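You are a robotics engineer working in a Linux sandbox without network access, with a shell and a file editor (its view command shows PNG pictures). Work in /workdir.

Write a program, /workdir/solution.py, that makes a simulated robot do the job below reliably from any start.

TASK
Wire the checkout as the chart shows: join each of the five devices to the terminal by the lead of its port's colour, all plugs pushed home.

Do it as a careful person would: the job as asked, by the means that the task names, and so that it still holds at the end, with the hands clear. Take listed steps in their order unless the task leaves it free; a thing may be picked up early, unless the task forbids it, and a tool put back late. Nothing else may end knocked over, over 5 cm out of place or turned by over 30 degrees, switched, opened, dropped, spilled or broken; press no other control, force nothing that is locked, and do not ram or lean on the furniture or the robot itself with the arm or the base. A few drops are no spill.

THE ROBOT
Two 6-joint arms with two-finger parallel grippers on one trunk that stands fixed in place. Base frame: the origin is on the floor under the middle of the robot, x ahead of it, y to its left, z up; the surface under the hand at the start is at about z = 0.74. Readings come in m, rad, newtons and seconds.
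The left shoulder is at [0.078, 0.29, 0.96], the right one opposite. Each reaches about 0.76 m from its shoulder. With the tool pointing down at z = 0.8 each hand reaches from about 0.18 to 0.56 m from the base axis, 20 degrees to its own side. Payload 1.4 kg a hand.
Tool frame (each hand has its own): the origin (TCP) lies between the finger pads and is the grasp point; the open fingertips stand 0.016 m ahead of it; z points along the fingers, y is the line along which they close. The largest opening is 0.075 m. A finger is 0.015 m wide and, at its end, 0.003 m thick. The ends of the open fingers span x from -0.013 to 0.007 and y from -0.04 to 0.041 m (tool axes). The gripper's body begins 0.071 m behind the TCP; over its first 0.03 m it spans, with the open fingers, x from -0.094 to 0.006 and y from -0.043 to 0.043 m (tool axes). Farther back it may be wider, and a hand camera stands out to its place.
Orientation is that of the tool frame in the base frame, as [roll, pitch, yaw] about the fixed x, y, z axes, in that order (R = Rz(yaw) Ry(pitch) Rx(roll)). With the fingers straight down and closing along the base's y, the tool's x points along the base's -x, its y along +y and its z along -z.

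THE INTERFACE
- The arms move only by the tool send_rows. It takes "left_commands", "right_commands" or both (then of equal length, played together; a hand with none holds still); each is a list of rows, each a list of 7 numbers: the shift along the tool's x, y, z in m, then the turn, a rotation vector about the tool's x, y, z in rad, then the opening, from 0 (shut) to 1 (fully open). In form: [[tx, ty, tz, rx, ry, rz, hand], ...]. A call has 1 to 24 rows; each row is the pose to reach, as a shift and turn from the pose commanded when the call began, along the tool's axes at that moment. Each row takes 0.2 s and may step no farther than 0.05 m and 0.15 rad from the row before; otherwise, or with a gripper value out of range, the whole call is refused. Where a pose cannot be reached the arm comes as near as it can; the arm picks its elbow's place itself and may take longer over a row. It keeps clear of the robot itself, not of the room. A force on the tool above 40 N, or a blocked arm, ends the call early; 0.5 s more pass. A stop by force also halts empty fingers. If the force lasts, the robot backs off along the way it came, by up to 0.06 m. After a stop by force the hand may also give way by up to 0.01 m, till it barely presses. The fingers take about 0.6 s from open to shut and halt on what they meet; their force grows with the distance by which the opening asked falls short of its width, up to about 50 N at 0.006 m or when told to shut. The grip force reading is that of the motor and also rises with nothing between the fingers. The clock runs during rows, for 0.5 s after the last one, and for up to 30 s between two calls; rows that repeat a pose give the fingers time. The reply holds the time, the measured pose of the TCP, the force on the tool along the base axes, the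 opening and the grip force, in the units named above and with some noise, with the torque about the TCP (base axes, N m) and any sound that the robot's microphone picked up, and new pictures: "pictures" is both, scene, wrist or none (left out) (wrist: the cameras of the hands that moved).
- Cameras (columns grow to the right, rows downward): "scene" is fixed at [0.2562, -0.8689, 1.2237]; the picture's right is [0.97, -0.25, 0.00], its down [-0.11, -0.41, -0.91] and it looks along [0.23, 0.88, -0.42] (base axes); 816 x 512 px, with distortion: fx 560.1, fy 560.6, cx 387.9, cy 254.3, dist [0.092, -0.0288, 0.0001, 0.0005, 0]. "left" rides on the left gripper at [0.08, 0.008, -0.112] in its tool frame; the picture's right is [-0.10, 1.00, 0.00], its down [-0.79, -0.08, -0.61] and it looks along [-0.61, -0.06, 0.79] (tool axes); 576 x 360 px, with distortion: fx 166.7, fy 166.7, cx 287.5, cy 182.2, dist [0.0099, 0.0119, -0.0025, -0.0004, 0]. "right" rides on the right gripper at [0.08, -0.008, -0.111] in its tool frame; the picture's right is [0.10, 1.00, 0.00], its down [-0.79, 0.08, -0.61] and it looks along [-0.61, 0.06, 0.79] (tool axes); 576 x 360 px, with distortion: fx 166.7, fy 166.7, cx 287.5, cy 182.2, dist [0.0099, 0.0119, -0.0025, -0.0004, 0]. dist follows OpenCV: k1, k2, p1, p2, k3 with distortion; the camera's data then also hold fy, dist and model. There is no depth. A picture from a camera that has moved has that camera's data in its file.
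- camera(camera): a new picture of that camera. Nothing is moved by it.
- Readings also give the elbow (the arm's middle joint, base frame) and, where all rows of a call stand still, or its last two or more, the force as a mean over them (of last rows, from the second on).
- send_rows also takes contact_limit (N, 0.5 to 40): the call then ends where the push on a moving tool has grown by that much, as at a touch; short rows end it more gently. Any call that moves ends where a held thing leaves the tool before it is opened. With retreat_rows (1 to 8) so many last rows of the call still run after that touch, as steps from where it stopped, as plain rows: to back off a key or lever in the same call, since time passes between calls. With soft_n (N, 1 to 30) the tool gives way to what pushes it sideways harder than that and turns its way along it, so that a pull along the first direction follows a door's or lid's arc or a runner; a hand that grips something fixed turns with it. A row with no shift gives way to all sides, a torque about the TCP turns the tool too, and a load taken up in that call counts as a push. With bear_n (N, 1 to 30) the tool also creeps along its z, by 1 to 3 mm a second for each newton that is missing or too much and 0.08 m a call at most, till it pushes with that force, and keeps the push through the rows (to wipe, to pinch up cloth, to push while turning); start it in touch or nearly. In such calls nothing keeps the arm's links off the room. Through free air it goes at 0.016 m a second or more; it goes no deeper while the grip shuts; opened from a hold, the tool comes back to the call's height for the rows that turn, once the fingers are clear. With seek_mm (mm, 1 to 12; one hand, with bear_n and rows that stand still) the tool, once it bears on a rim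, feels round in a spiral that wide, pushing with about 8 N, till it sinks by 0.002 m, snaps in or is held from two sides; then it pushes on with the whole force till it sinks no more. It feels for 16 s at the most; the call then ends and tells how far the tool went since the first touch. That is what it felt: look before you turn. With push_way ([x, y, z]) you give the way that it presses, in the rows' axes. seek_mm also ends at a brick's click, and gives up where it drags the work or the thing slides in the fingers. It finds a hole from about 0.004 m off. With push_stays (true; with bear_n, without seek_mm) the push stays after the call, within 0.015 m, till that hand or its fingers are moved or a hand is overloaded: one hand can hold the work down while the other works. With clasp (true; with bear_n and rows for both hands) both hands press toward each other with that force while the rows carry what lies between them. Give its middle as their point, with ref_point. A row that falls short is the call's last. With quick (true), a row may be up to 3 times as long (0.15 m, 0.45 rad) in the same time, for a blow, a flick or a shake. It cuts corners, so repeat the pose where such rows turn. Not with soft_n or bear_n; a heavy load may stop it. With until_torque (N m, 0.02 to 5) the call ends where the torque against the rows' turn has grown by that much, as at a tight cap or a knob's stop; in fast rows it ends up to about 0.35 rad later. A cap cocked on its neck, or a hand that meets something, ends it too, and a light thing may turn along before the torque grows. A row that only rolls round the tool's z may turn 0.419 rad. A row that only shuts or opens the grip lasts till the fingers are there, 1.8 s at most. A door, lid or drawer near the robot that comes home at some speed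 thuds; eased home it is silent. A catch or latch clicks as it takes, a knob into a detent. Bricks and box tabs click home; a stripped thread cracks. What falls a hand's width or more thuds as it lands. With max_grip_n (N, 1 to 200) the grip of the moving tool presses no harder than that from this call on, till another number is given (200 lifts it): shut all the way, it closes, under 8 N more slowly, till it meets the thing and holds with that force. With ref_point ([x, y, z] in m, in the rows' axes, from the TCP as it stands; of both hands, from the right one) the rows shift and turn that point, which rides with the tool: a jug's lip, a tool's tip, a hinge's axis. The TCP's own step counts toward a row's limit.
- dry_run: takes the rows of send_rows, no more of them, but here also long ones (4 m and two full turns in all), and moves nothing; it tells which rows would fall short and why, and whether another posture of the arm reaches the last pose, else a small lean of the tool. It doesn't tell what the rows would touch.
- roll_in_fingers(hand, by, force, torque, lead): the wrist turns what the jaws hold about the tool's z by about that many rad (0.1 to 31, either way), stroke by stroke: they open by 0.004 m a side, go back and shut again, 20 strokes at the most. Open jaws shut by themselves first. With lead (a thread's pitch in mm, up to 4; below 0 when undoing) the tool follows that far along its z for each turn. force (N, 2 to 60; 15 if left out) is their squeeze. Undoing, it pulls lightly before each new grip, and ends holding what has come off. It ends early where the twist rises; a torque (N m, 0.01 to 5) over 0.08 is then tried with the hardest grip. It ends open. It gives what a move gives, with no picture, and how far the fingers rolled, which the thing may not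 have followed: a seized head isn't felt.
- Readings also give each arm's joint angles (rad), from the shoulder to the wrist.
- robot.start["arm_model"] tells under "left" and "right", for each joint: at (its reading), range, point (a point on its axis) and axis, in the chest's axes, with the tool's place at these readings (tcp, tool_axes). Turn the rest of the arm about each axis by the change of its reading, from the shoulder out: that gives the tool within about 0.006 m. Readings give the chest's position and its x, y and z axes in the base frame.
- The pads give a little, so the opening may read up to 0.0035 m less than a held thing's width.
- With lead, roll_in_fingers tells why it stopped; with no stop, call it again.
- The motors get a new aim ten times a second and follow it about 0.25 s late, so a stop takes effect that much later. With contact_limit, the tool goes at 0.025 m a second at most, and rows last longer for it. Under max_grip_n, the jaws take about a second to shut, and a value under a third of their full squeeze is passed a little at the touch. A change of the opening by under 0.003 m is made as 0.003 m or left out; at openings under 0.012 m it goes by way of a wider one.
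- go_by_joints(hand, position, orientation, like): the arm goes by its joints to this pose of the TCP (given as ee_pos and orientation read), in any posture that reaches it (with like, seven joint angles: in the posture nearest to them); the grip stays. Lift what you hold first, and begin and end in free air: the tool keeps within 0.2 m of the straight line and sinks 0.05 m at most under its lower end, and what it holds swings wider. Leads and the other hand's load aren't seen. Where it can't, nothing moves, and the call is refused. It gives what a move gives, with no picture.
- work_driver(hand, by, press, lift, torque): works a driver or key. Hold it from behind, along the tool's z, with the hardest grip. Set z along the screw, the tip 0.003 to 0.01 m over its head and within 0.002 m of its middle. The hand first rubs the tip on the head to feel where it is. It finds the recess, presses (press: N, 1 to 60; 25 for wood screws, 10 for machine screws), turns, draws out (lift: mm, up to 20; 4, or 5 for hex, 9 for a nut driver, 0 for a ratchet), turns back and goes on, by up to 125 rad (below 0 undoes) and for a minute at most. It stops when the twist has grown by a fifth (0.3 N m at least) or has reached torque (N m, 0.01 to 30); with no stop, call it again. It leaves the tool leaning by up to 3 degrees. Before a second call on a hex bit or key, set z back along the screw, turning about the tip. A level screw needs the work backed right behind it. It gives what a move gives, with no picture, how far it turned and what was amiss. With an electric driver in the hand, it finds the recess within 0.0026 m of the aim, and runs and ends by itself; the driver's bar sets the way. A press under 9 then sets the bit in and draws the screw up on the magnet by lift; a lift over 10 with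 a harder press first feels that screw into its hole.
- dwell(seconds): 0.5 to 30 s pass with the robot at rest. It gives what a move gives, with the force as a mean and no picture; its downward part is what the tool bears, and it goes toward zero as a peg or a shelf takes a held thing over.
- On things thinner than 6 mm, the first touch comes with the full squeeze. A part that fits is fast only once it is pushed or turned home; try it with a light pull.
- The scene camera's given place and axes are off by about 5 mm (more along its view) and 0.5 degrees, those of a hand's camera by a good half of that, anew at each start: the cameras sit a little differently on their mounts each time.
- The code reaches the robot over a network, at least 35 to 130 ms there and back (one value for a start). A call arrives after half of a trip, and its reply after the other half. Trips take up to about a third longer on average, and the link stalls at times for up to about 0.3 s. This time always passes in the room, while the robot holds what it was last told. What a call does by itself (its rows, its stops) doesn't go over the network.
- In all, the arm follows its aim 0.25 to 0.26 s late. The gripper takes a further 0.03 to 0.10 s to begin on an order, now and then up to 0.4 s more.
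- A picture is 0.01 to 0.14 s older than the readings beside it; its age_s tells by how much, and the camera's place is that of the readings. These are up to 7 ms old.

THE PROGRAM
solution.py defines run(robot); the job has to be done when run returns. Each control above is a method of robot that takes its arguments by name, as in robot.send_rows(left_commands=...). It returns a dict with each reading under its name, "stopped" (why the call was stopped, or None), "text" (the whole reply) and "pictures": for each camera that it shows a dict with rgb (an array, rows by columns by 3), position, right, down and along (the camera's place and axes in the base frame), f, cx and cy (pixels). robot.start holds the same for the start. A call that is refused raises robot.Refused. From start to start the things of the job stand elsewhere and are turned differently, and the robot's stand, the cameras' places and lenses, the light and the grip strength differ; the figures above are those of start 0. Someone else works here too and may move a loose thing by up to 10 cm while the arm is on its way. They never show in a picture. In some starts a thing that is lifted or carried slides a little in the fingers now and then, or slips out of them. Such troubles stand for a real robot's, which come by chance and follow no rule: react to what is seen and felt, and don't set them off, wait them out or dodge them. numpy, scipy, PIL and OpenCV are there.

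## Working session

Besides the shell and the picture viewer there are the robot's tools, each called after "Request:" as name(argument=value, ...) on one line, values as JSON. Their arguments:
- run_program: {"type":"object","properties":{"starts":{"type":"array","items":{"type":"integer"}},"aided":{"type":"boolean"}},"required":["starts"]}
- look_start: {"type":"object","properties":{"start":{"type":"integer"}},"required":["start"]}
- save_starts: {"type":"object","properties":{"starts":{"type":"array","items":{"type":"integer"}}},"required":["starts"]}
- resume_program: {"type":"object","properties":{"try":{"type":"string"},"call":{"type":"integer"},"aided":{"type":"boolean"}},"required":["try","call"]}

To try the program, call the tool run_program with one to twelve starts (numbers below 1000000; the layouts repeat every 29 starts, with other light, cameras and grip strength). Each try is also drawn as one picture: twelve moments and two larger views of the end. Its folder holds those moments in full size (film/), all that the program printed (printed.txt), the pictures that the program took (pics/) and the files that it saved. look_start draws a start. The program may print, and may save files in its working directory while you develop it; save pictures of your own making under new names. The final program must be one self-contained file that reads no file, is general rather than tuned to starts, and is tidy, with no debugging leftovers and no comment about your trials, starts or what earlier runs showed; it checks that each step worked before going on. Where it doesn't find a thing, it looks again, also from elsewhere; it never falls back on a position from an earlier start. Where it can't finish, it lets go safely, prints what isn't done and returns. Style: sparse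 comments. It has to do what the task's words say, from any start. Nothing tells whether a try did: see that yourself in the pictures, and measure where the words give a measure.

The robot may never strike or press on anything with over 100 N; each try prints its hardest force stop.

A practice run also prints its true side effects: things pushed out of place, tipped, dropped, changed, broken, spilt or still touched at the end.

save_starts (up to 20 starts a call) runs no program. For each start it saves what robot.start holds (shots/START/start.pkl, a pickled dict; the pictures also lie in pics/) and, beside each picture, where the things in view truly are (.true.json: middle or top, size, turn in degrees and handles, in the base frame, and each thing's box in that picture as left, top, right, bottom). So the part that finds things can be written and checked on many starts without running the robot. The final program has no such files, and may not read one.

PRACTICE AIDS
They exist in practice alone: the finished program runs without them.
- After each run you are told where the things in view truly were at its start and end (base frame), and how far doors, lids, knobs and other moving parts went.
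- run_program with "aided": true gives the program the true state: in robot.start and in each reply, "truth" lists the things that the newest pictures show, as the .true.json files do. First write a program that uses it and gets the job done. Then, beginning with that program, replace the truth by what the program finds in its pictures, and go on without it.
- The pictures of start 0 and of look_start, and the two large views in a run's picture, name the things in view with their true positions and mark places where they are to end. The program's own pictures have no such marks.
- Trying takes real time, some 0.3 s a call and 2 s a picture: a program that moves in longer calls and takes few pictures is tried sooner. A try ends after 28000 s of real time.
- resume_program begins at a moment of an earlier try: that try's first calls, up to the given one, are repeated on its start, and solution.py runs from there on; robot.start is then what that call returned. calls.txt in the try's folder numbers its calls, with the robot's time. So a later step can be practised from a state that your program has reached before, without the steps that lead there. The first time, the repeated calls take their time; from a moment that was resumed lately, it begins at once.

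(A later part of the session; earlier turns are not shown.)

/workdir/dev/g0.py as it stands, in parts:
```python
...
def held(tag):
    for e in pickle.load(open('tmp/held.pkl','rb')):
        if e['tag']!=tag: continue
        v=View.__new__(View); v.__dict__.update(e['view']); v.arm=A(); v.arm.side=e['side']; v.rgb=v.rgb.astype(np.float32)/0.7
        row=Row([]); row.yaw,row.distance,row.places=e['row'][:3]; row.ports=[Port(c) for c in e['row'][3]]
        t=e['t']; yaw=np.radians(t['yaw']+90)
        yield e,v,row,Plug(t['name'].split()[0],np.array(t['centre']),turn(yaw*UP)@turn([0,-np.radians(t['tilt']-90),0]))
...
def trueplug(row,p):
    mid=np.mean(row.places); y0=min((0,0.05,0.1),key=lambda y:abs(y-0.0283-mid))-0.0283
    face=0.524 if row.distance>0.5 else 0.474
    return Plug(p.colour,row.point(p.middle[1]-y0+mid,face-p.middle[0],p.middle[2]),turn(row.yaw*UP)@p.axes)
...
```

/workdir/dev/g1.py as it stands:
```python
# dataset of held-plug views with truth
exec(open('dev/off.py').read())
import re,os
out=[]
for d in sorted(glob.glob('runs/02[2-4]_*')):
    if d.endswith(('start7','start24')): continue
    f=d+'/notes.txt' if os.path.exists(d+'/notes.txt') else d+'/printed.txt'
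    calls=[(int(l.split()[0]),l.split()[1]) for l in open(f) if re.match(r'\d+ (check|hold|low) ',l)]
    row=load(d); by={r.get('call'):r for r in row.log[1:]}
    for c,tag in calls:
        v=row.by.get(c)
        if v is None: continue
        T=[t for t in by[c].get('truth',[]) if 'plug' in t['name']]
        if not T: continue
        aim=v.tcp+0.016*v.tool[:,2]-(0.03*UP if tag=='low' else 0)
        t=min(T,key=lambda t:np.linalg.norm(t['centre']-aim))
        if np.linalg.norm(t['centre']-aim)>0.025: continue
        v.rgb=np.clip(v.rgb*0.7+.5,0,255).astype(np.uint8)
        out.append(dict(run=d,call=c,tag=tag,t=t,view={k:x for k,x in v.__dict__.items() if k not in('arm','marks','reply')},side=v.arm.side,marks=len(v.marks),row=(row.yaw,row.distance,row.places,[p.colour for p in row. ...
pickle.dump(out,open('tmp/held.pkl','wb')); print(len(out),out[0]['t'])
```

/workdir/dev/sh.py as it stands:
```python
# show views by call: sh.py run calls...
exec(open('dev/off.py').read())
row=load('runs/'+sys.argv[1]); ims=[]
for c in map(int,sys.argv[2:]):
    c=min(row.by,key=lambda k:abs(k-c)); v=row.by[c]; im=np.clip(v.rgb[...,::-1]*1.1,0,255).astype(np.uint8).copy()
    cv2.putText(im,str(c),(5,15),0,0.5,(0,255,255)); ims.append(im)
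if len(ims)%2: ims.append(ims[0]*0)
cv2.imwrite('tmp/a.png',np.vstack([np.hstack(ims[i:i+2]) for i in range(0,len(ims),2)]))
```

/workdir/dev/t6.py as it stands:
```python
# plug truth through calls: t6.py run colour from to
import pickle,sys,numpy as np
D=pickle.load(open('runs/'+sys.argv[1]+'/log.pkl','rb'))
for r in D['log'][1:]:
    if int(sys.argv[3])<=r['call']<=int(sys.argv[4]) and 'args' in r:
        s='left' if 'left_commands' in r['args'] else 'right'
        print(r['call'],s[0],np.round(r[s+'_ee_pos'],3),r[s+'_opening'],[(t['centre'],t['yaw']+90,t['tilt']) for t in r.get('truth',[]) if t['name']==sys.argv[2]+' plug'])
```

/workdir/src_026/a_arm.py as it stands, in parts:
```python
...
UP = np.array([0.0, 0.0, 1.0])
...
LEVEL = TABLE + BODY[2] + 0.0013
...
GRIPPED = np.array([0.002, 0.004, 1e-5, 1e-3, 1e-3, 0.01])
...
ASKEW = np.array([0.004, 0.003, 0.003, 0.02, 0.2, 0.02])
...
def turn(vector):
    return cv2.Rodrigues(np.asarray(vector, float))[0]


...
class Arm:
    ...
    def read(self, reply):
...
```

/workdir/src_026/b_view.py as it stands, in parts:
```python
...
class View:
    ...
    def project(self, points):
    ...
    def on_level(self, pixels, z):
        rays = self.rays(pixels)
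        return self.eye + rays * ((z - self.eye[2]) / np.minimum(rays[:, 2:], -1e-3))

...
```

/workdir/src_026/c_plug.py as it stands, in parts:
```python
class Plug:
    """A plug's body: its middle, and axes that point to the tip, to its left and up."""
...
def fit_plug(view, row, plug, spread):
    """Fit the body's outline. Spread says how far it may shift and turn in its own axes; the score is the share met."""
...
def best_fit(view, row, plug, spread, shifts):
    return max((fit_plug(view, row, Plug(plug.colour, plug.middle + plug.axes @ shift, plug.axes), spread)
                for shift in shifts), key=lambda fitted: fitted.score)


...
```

```bash
cd /workdir; sed -i "s/02\[2-4\]_/0[2-9][0-9]_/; s/if d.endswith/if d<'runs\/022' or d.startswith('runs\/025') or d.endswith/" dev/g1.py; python3 dev/g1.py; cat > dev/g7.py <<'E'
# level-prior fit vs free fit, by true pitch
exec(open('dev/g0.py').read())
for tag in ('hold','check'):
  R=[]
  for e,v,row,p in held(tag):
    t=trueplug(row,p); pitch=np.degrees(np.arcsin(t.axes[2,0]))
    # a level plug on the same line of sight
    ax=turn(t.yaw*UP)
    if tag=='hold':
        m=v.on_level(v.project(t.middle),LEVEL)[0]; g=fit_plug(v,row,Plug(t.colour,m,ax),GRIPPED)
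    else:
        g=fit_plug(v,row,Plug(t.colour,t.middle,ax),np.array([0.002,0.002,0.002,1e-3,1e-3,1e-3]))
    f=best_fit(v,row,g,ASKEW,[(x,0,z) for x in (-0.005,0,0.005) for z in (-0.003,0,0.003)])
    R.append((e['run'][5:],e['call'],t.colour,pitch,g.score,f.score,np.degrees(np.arcsin(f.axes[2,0]))))
  X=np.array([r[3:] for r in R]); lv=abs(X[:,0])<3.5
  print(tag,len(R),'level: score pct',np.percentile(X[lv,1],[2,5,10,25,50]).round(2),'gain pct',np.percentile(X[lv,2]-X[lv,1],[50,75,90,95,98]).round(2),'pitch err',np.percentile(abs(X[lv,3]-X[lv,0]),[50,75,90,95,98]).round(1))
  for r in R:
    if abs(r[3])>=3.5 or abs(r[6])>6: print('  ',r[:3],np.round(r[3:],2))
E
python3 dev/g7.py
```

```text
824 {'name': 'red plug', 'centre': [0.441, 0.029, 0.748], 'size': [0.018, 0.016, 0.05], 'yaw': -111.0, 'tilt': 90, 'foot_top_z': [0.74, 0.756]}
hold 308 level: score pct [0.4  0.54 0.65 0.77 0.84] gain pct [0.04 0.08 0.15 0.24 0.33] pitch err [1.5 2.5 3.3 4.7 7.5]
   ('022_start10', 387, 'yellow') [-5.    0.82  0.95 -6.09]
   ('022_start2', 202, 'white') [  0.     0.64   0.91 -10.3 ]
   ('022_start5', 200, 'white') [ 0.    0.78  0.89 -9.93]
   ('022_start6', 813, 'green') [ 4.    0.45  0.89 -0.56]
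   ('022_start6', 847, 'green') [6.   0.43 0.88 8.21]
   ('024_start11', 743, 'white') [-8.    0.53  0.83 -7.73]
   ('024_start11', 1134, 'white') [-5.    0.68  0.77 -5.87]
   ('024_start11', 1246, 'white') [-4.    0.75  0.75 -6.09]
   ('024_start13', 406, 'yellow') [6.   0.81 0.88 1.67]
   ('024_start13', 737, 'white') [1.   0.05 0.6  7.28]
   ('024_start13', 781, 'white') [18.    0.52  0.7  -6.65]
   ('024_start13', 865, 'white') [  1.     0.61   0.83 -10.84]
   ('024_start14', 141, 'white') [ 0.    0.72  0.77 -9.07]
   ('024_start14', 485, 'green') [0.   0.73 0.82 8.16]
   ('024_start6', 488, 'green') [ -4.     0.64   0.86 -18.78]
   ('024_start8', 248, 'white') [ 0.    0.76  0.88 -9.45]
   ('024_start9', 1026, 'green') [-14.     0.52   0.61  -6.3 ]
   ('026_start15', 255, 'white') [ 0.    0.68  0.68 -6.35]
   ('026_start15', 292, 'red') [-13.     0.53   0.88  -8.3 ]
   ('026_start15', 395, 'red') [-9.    0.74  0.89 -9.67]
   ('026_start16', 362, 'red') [-28.     0.34   0.46  -9.92]
   ('026_start16', 403, 'red') [-4.    0.75  0.91 -8.23]
   ('026_start16', 461, 'red') [12.    0.61  0.88 12.17]
   ('026_start17', 536, 'green') [4.   0.42 0.68 5.07]
check 197 level: score pct [0.64 0.66 0.71 0.77 0.85] gain pct [0.03 0.06 0.11 0.15 0.19] pitch err [1.5 2.4 3.4 4.  4.7]
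   ('022_start1', 86, 'blue') [-1.    0.87  0.92  6.11]
   ('022_start10', 358, 'red') [7.   0.75 0.87 5.51]
   ('022_start10', 393, 'yellow') [-4.    0.71  0.93 -3.65]
   ('022_start10', 435, 'yellow') [5.   0.82 0.95 3.  ]
   ('022_start10', 470, 'yellow') [5.   0.71 0.73 2.13]
   ('022_start10', 571, 'green') [6.   0.93 0.91 5.51]
   ('022_start3', 481, 'green') [6.  0.7 0.9 6. ]
   ('022_start5', 277, 'white') [4.   0.66 0.75 0.33]
   ('022_start5', 600, 'green') [4.   0.83 0.87 2.27]
   ('022_start5', 796, 'green') [5.   0.64 0.91 7.85]
   ('022_start6', 247, 'white') [ 1.    0.73  0.75 15.42]
   ('022_start6', 650, 'green') [5.   0.67 0.9  7.68]
   ('022_start6', 816, 'green') [8.   0.73 0.94 8.9 ]
   ('022_start6', 851, 'green') [10.    0.7   0.88 10.45]
   ('024_start11', 747, 'white') [-7.    0.67  0.79  9.76]
   ('024_start11', 1137, 'white') [-4.    0.95  0.97 -2.97]
   ('024_start13', 412, 'yellow') [7.   0.67 0.82 3.  ]
   ('024_start13', 496, 'green') [4.   0.84 0.9  3.71]
   ('024_start13', 784, 'white') [18.    0.67  0.75 -9.9 ]
   ('024_start9', 1029, 'green') [-13.     0.45   0.69 -11.49]
   ('026_start15', 258, 'white') [1.   0.79 0.76 7.21]
   ('026_start15', 296, 'red') [-13.     0.47   0.63 -12.62]
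   ('026_start15', 398, 'red') [-7.    0.62  0.81 -8.44]
   ('026_start16', 366, 'red') [-28.     0.44   0.69  -4.15]
   ('026_start16', 407, 'red') [-5.    0.71  0.87 -5.98]
   ('026_start16', 465, 'red') [12.    0.62  0.91  8.88]
```

```bash
cd /workdir; cat > dev/l3.py <<'E'
# first-attempt success by grip height
import sys,glob,re,collections,os
C=collections.defaultdict(list)
for d in sorted(glob.glob(sys.argv[1])):
    if not os.path.exists(d+'/notes.txt'): continue
    cur=None
    for l in open(d+'/notes.txt'):
        w=l.split()
        if len(w)<2: continue
        if w[1]=='====': cur=dict(col=w[3],n=0,snap=False,lift=None,chk=False)
        if cur is None: continue
        if w[1]=='shut': cur['lift']=w[-1]
        if w[1]=='check': cur['chk']=True
        if 'snap' in l: cur['snap']=True
        if w[1]=='end' and cur['chk']:
            cur['n']+=1
            if cur['n']==1: C[cur['lift']].append(cur['snap']); C[cur['col']].append(cur['snap'])
for k,v in C.items(): print(k,len(v),round(sum(v)/len(v),2))
E
python3 dev/l3.py 'runs/02[46]_*'
```

```text
0.0 95 0.87
blue 22 0.95
white 31 0.77
0.003 18 0.61
red 23 0.78
yellow 22 0.77
green 20 0.85
0.002 5 0.6
```

```bash
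cd /workdir; python3 dev/sh.py 026_start17 85 87 134 136; awk '$1>=130 && $1<=146' runs/026_start17/notes.txt | cut -c1-170; python3 dev/t6.py 026_start17 white 85 88
```

```text
130 look left 5 [ 0.1  0.1  0.4  0.5 -1.2  1. ]
130 plugs r:(37 159 -1),(-78 161 -7) b:(179 72 -27),(82 119 -27) g:(242 53 -1),(350 49 -4) y:(-235 200 16),(-338 171 16) w:(-125 36 -8),(-233 46 -7)
130 ==== wire white [-232.8   46. ] -7 right 0.6  -> -306.9 t 181.0
134 look right 13 [-0.4 -0.  -0.1 -0.4 -1.2  1.6]
136 look right 12 [ 0.2  0.1 -0.1 -0.2 -0.5 -0.1]
136 low [ 0.4698 -0.2282  0.7491] -5.2 0.85
143 look right 9 [-0.2 -0.1  0.2  0.1 -1.4 -1. ]
143 shut [-1.8  0.4 -0.4] 0.0168 lift 0.0
143 hold moved [-0.1  0.8 -0. ] [-0.   0.  -0.1] tip [-0.1  0.8 -0. ] score 0.80 from tcp [10.8  0.8 -9.8] pitch -0.0
143 route [[-0.232, 0.046, -0.086], [-0.277, 0.06, 0.01]]
146 look right 13 [ 0.3  0.1  0.5  0.3  0.2 -0.6]
146 check moved [0. 0. 0.] [-0.  0. -0.] tip [0. 0. 0.] score 0.92 from tcp [10.8  0.9 -9.8] pitch 0.1
85 r [ 0.472 -0.225  0.837] 0.032 [([0.491, -0.124, 0.748], -5.0, 90), ([0.481, -0.232, 0.748], -5.0, 90)]
86 r [ 0.474 -0.226  0.8  ] 0.032 [([0.491, -0.124, 0.748], -5.0, 90), ([0.481, -0.232, 0.748], -5.0, 90)]
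87 r [ 0.474 -0.226  0.8  ] 0.032 [([0.491, -0.124, 0.748], -5.0, 90), ([0.481, -0.232, 0.748], -5.0, 90)]
88 r [ 0.474 -0.226  0.8  ] 0.0269 [([0.491, -0.124, 0.748], -5.0, 90), ([0.481, -0.232, 0.748], -5.0, 90)]
```

View /workdir/tmp/a.png

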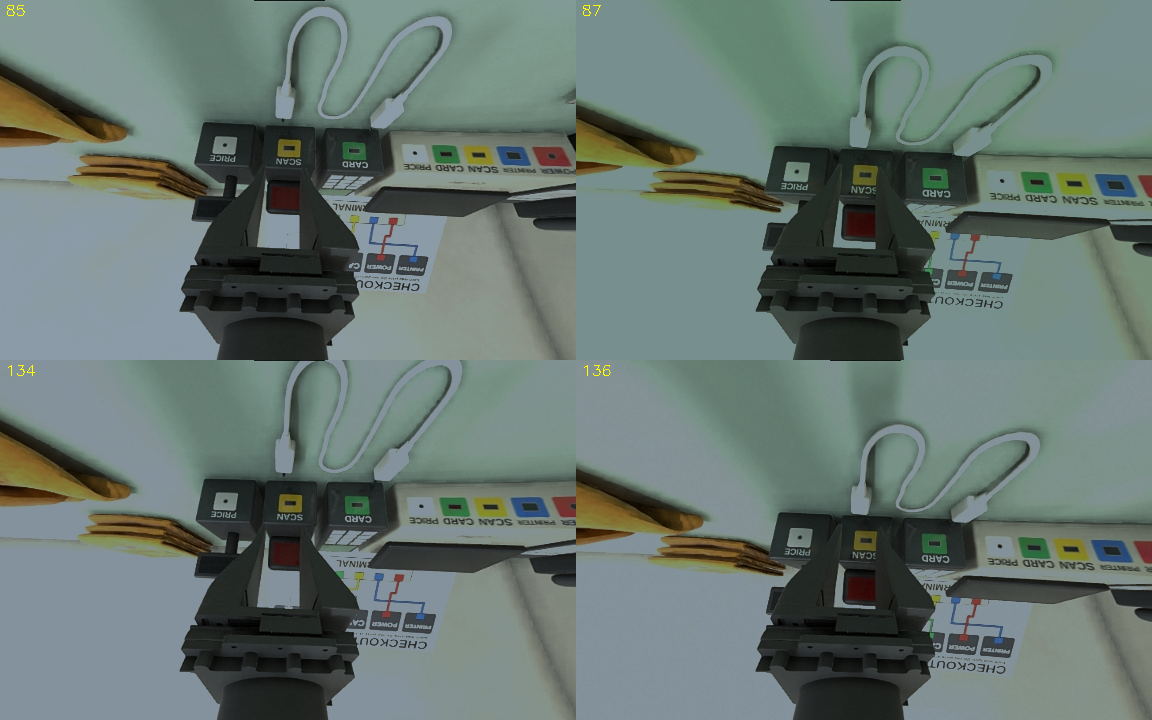

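```bash
cd /workdir; ls runs/026_start17/pics | grep right.png | head -30 | tr '\n' ' '; cat > dev/s2.py <<'E'
import glob,cv2,numpy as np,sys
for d in sorted(glob.glob(sys.argv[1])):
    o=[]
    for s in ('left','right'):
        f=[]
        for p in sorted(glob.glob(d+'/pics/*_%s.png'%s)):
            im=cv2.imread(p)[:150]; f.append((im.max(2)>=250).mean())
        o.append('%s n=%d med %.2f p90 %.2f max %.2f'%(s,len(f),np.median(f),np.percentile(f,90),max(f)))
    print(d,*o)
E
python3 dev/s2.py 'runs/02[246]_*'; python3 - <<'E'
import glob,cv2,numpy as np
L=sorted(glob.glob('/workdir/runs/026_start17/pics/*_right.png'))
S=sorted(L,key=lambda p:-(cv2.imread(p)[:150].max(2)>=250).mean())
pick=[S[0],S[len(S)//6],S[len(S)//3],S[len(S)//2]]
print(pick); ims=[cv2.imread(p) for p in pick]
cv2.imwrite('/workdir/tmp/a.png',np.vstack([np.hstack(ims[:2]),np.hstack(ims[2:])]))
E
```

```text
000_right.png 016_right.png 018_right.png 022_right.png 024_right.png 027_right.png 029_right.png 047_right.png 050_right.png 052_right.png 066_right.png 069_right.png 077_right.png 094_right.png 105_right.png 107_right.png 113_right.png 116_right.png 118_right.png 121_right.png 161_right.png 164_right.png 171_right.png 175_right.png 182_right.png 200_right.png 202_right.png 206_right.png 208_right.png 215_right.png runs/022_start1 left n=43 med 0.00 p90 0.00 max 0.00 right n=64 med 0.00 p90 0.00 max 0.00
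runs/022_start10 left n=63 med 0.00 p90 0.00 max 0.00 right n=33 med 0.00 p90 0.00 max 0.00
runs/022_start2 left n=59 med 0.00 p90 0.00 max 0.00 right n=42 med 0.00 p90 0.00 max 0.00
runs/022_start3 left n=37 med 0.00 p90 0.00 max 0.00 right n=64 med 0.00 p90 0.00 max 0.00
runs/022_start5 left n=53 med 0.00 p90 0.00 max 0.00 right n=82 med 0.00 p90 0.00 max 0.00
runs/022_start6 left n=51 med 0.00 p90 0.00 max 0.00 right n=75 med 0.00 p90 0.00 max 0.00
runs/022_start8 left n=99 med 0.00 p90 0.00 max 0.00 right n=43 med 0.00 p90 0.00 max 0.00
runs/022_start9 left n=15 med 0.00 p90 0.00 max 0.00 right n=10 med 0.00 p90 0.00 max 0.00
runs/024_start10 left n=61 med 0.00 p90 0.00 max 0.00 right n=36 med 0.00 p90 0.00 max 0.00
runs/024_start11 left n=120 med 0.00 p90 0.00 max 0.00 right n=82 med 0.00 p90 0.00 max 0.00
runs/024_start12 left n=46 med 0.00 p90 0.00 max 0.00 right n=51 med 0.00 p90 0.00 max 0.00
runs/024_start13 left n=76 med 0.00 p90 0.00 max 0.00 right n=107 med 0.00 p90 0.00 max 0.00
runs/024_start14 left n=46 med 0.00 p90 0.00 max 0.00 right n=55 med 0.00 p90 0.00 max 0.00
runs/024_start24 left n=26 med 0.00 p90 0.00 max 0.00 right n=8 med 0.00 p90 0.00 max 0.01
runs/024_start6 left n=45 med 0.00 p90 0.00 max 0.00 right n=59 med 0.00 p90 0.00 max 0.00
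runs/024_start7 left n=49 med 0.00 p90 0.00 max 0.00 right n=3 med 0.00 p90 0.00 max 0.00
runs/024_start8 left n=127 med 0.00 p90 0.00 max 0.01 right n=44 med 0.00 p90 0.00 max 0.00
runs/024_start9 left n=82 med 0.00 p90 0.00 max 0.00 right n=114 med 0.00 p90 0.00 max 0.00
runs/026_start15 left n=56 med 0.00 p90 0.00 max 0.00 right n=58 med 0.00 p90 0.00 max 0.00
runs/026_start16 left n=93 med 0.00 p90 0.00 max 0.00 right n=42 med 0.00 p90 0.00 max 0.00
runs/026_start17 left n=54 med 0.00 p90 0.00 max 0.00 right n=61 med 0.55 p90 0.70 max 0.85
['/workdir/runs/026_start17/pics/052_right.png', '/workdir/runs/026_start17/pics/113_right.png', '/workdir/runs/026_start17/pics/397_right.png', '/workdir/runs/026_start17/pics/050_right.png']
```

View /workdir/tmp/a.png

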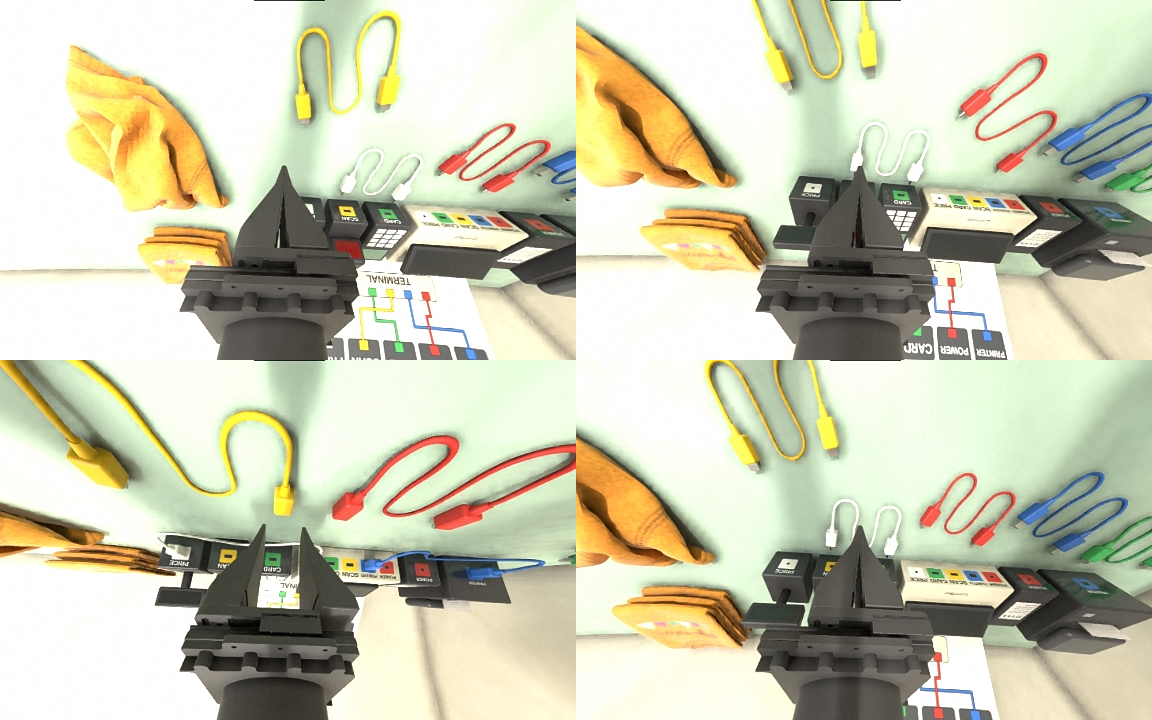

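Request:
save_starts(starts=[900000,900001,900002,900003,900004,900005,900006,900007,900008,900009,900010,900011,900012,900013,900014,900015,900016,900017,900018,900019])

```text
shots/900000: start.pkl, pics/000_scene.true.json, pics/000_right.true.json, pics/000_left.true.json
shots/900001: start.pkl, pics/000_scene.true.json, pics/000_right.true.json, pics/000_left.true.json
shots/900002: start.pkl, pics/000_scene.true.json, pics/000_right.true.json, pics/000_left.true.json
shots/900003: start.pkl, pics/000_scene.true.json, pics/000_right.true.json, pics/000_left.true.json
shots/900004: start.pkl, pics/000_scene.true.json, pics/000_right.true.json, pics/000_left.true.json
shots/900005: start.pkl, pics/000_scene.true.json, pics/000_right.true.json, pics/000_left.true.json
shots/900006: start.pkl, pics/000_scene.true.json, pics/000_right.true.json, pics/000_left.true.json
shots/900007: start.pkl, pics/000_scene.true.json, pics/000_right.true.json, pics/000_left.true.json
shots/900008: start.pkl, pics/000_scene.true.json, pics/000_right.true.json, pics/000_left.true.json
shots/900009: start.pkl, pics/000_scene.true.json, pics/000_right.true.json, pics/000_left.true.json
shots/900010: start.pkl, pics/000_scene.true.json, pics/000_right.true.json, pics/000_left.true.json
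shots/900011: start.pkl, pics/000_scene.true.json, pics/000_right.true.json, pics/000_left.true.json
shots/900012: start.pkl, pics/000_scene.true.json, pics/000_right.true.json, pics/000_left.true.json
shots/900013: start.pkl, pics/000_scene.true.json, pics/000_right.true.json, pics/000_left.true.json
shots/900014: start.pkl, pics/000_scene.true.json, pics/000_right.true.json, pics/000_left.true.json
shots/900015: start.pkl, pics/000_scene.true.json, pics/000_right.true.json, pics/000_left.true.json
shots/900016: start.pkl, pics/000_scene.true.json, pics/000_right.true.json, pics/000_left.true.json
shots/900017: start.pkl, pics/000_scene.true.json, pics/000_right.true.json, pics/000_left.true.json
shots/900018: start.pkl, pics/000_scene.true.json, pics/000_right.true.json, pics/000_left.true.json
shots/900019: start.pkl, pics/000_scene.true.json, pics/000_right.true.json, pics/000_left.true.json
```

```bash
cd /workdir; ls shots | tr '\n' ' '; ls shots/0 shots/0/pics
```

```text
0 1 10 11 12 13 14 15 16 17 18 19 2 20 21 22 23 24 25 26 27 28 3 4 5 6 7 8 9 900000 900001 900002 900003 900004 900005 900006 900007 900008 900009 900010 900011 900012 900013 900014 900015 900016 900017 900018 900019 shots/0:
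pics
start.pkl

shots/0/pics:
000_left.json
000_left.png
000_left.true.json
000_right.json
000_right.png
000_right.true.json
000_scene.json
000_scene.png
000_scene.true.json
```

Request:
save_starts(starts=[900020,900021,900022,900023,900024,900025,900026,900027,900028,900029,900030,900031,900032,900033,900034,900035,900036,900037,900038,900039])

```text
shots/900020: start.pkl, pics/000_scene.true.json, pics/000_right.true.json, pics/000_left.true.json
shots/900021: start.pkl, pics/000_scene.true.json, pics/000_right.true.json, pics/000_left.true.json
shots/900022: start.pkl, pics/000_scene.true.json, pics/000_right.true.json, pics/000_left.true.json
shots/900023: start.pkl, pics/000_scene.true.json, pics/000_right.true.json, pics/000_left.true.json
shots/900024: start.pkl, pics/000_scene.true.json, pics/000_right.true.json, pics/000_left.true.json
shots/900025: start.pkl, pics/000_scene.true.json, pics/000_right.true.json, pics/000_left.true.json
shots/900026: start.pkl, pics/000_scene.true.json, pics/000_right.true.json, pics/000_left.true.json
shots/900027: start.pkl, pics/000_scene.true.json, pics/000_right.true.json, pics/000_left.true.json
shots/900028: start.pkl, pics/000_scene.true.json, pics/000_right.true.json, pics/000_left.true.json
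shots/900029: start.pkl, pics/000_scene.true.json, pics/000_right.true.json, pics/000_left.true.json
shots/900030: start.pkl, pics/000_scene.true.json, pics/000_right.true.json, pics/000_left.true.json
shots/900031: start.pkl, pics/000_scene.true.json, pics/000_right.true.json, pics/000_left.true.json
shots/900032: start.pkl, pics/000_scene.true.json, pics/000_right.true.json, pics/000_left.true.json
shots/900033: start.pkl, pics/000_scene.true.json, pics/000_right.true.json, pics/000_left.true.json
shots/900034: start.pkl, pics/000_scene.true.json, pics/000_right.true.json, pics/000_left.true.json
shots/900035: start.pkl, pics/000_scene.true.json, pics/000_right.true.json, pics/000_left.true.json
shots/900036: start.pkl, pics/000_scene.true.json, pics/000_right.true.json, pics/000_left.true.json
shots/900037: start.pkl, pics/000_scene.true.json, pics/000_right.true.json, pics/000_left.true.json
shots/900038: start.pkl, pics/000_scene.true.json, pics/000_right.true.json, pics/000_left.true.json
shots/900039: start.pkl, pics/000_scene.true.json, pics/000_right.true.json, pics/000_left.true.json
```

Request:
save_starts(starts=[900040,900041,900042,900043,900044,900045,900046,900047,900048,900049,900050,900051,900052,900053,900054,900055,900056,900057,900058,900059])

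```text
shots/900040: start.pkl, pics/000_scene.true.json, pics/000_right.true.json, pics/000_left.true.json
shots/900041: start.pkl, pics/000_scene.true.json, pics/000_right.true.json, pics/000_left.true.json
shots/900042: start.pkl, pics/000_scene.true.json, pics/000_right.true.json, pics/000_left.true.json
shots/900043: start.pkl, pics/000_scene.true.json, pics/000_right.true.json, pics/000_left.true.json
shots/900044: start.pkl, pics/000_scene.true.json, pics/000_right.true.json, pics/000_left.true.json
shots/900045: start.pkl, pics/000_scene.true.json, pics/000_right.true.json, pics/000_left.true.json
shots/900046: start.pkl, pics/000_scene.true.json, pics/000_right.true.json, pics/000_left.true.json
shots/900047: start.pkl, pics/000_scene.true.json, pics/000_right.true.json, pics/000_left.true.json
shots/900048: start.pkl, pics/000_scene.true.json, pics/000_right.true.json, pics/000_left.true.json
shots/900049: start.pkl, pics/000_scene.true.json, pics/000_right.true.json, pics/000_left.true.json
shots/900050: start.pkl, pics/000_scene.true.json, pics/000_right.true.json, pics/000_left.true.json
shots/900051: start.pkl, pics/000_scene.true.json, pics/000_right.true.json, pics/000_left.true.json
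shots/900052: start.pkl, pics/000_scene.true.json, pics/000_right.true.json, pics/000_left.true.json
shots/900053: start.pkl, pics/000_scene.true.json, pics/000_right.true.json, pics/000_left.true.json
shots/900054: start.pkl, pics/000_scene.true.json, pics/000_right.true.json, pics/000_left.true.json
shots/900055: start.pkl, pics/000_scene.true.json, pics/000_right.true.json, pics/000_left.true.json
shots/900056: start.pkl, pics/000_scene.true.json, pics/000_right.true.json, pics/000_left.true.json
shots/900057: start.pkl, pics/000_scene.true.json, pics/000_right.true.json, pics/000_left.true.json
shots/900058: start.pkl, pics/000_scene.true.json, pics/000_right.true.json, pics/000_left.true.json
shots/900059: start.pkl, pics/000_scene.true.json, pics/000_right.true.json, pics/000_left.true.json
```

```bash
cd /workdir; cat > dev/s3.py <<'E'
import glob,cv2,numpy as np,sys
R=[]
for d in glob.glob('shots/*'):
    for s in ('left','right'):
        im=cv2.imread(d+'/pics/000_%s.png'%s)[...,::-1]
        patch=im[95:150,200:376].reshape(-1,3)
        g=cv2.cvtColor(im,cv2.COLOR_RGB2GRAY).astype(float); noise=np.median(abs(g-cv2.medianBlur(g.astype(np.uint8),3))[95:150,200:376]+0.0)
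        R.append((np.median(patch,0),(im[:150].max(2)>=250).mean(),int(d[6:]),s,np.median(im[310:350,250:320].reshape(-1,3),0)))
R.sort(key=lambda r:r[0][1])
print(len(R),np.percentile([r[0][1] for r in R],[0,2,5,25,50,75,95,98,100]))
for r in R[:8]+R[-14:]: print(r[2],r[2]%29,r[3],r[0],round(r[1],2),r[4])
pick=R[:3]+R[-6:]
ims=[cv2.resize(cv2.imread('shots/%d/pics/000_%s.png'%(r[2],r[3])),None,fx=.75,fy=.75,interpolation=cv2.INTER_AREA) for r in pick]
cv2.imwrite('tmp/a.png',np.vstack([np.hstack(ims[i:i+3]) for i in (0,3,6)]))
E
python3 dev/s3.py
```

```text
178 [ 83.    89.54  99.7  115.   128.5  142.   163.15 172.46 254.  ]
900016 1 left [75. 83. 70.] 0.0 [34. 32. 29.]
900045 1 left [76. 85. 69.] 0.0 [40. 39. 35.]
2 2 left [78. 88. 80.] 0.0 [36. 35. 34.]
900040 25 left [86. 89. 78.] 0.0 [36. 33. 31.]
12 12 left [79. 90. 78.] 0.0 [35. 34. 33.]
900015 0 left [83. 93. 80.] 0.0 [40. 39. 37.]
7 7 left [86. 95. 91.] 0.0 [35. 34. 32.]
900013 27 left [84. 97. 85.] 0.0 [50. 49. 48.]
900038 23 right [147. 156. 135.] 0.0 [56. 55. 53.]
900001 15 right [143. 157. 138.] 0.0 [52. 50. 48.]
900049 5 right [149. 162. 136.] 0.0 [56. 54. 49.]
900020 5 left [149. 163. 139.] 0.0 [57. 54. 49.]
900041 26 right [138. 163. 157.] 0.0 [50. 52. 55.]
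900010 24 left [155. 164. 143.] 0.0 [56. 52. 45.]
900046 2 right [143. 164. 147.] 0.0 [61. 61. 60.]
900004 18 right [143. 165. 149.] 0.0 [57.  57.  55.5]
900003 17 right [147. 171. 161.] 0.01 [61. 63. 64.]
9 9 right [154. 172. 155.] 0.0 [57. 57. 56.]
900019 4 right [150. 173. 158.] 0.0 [59. 58. 59.]
900022 7 right [184. 182. 154.] 0.01 [48. 48. 45.]
900001 15 left [166. 183. 167.] 0.0 [57. 54. 53.]
17 17 right [239. 254. 228.] 0.42 [96. 92. 85.]
```

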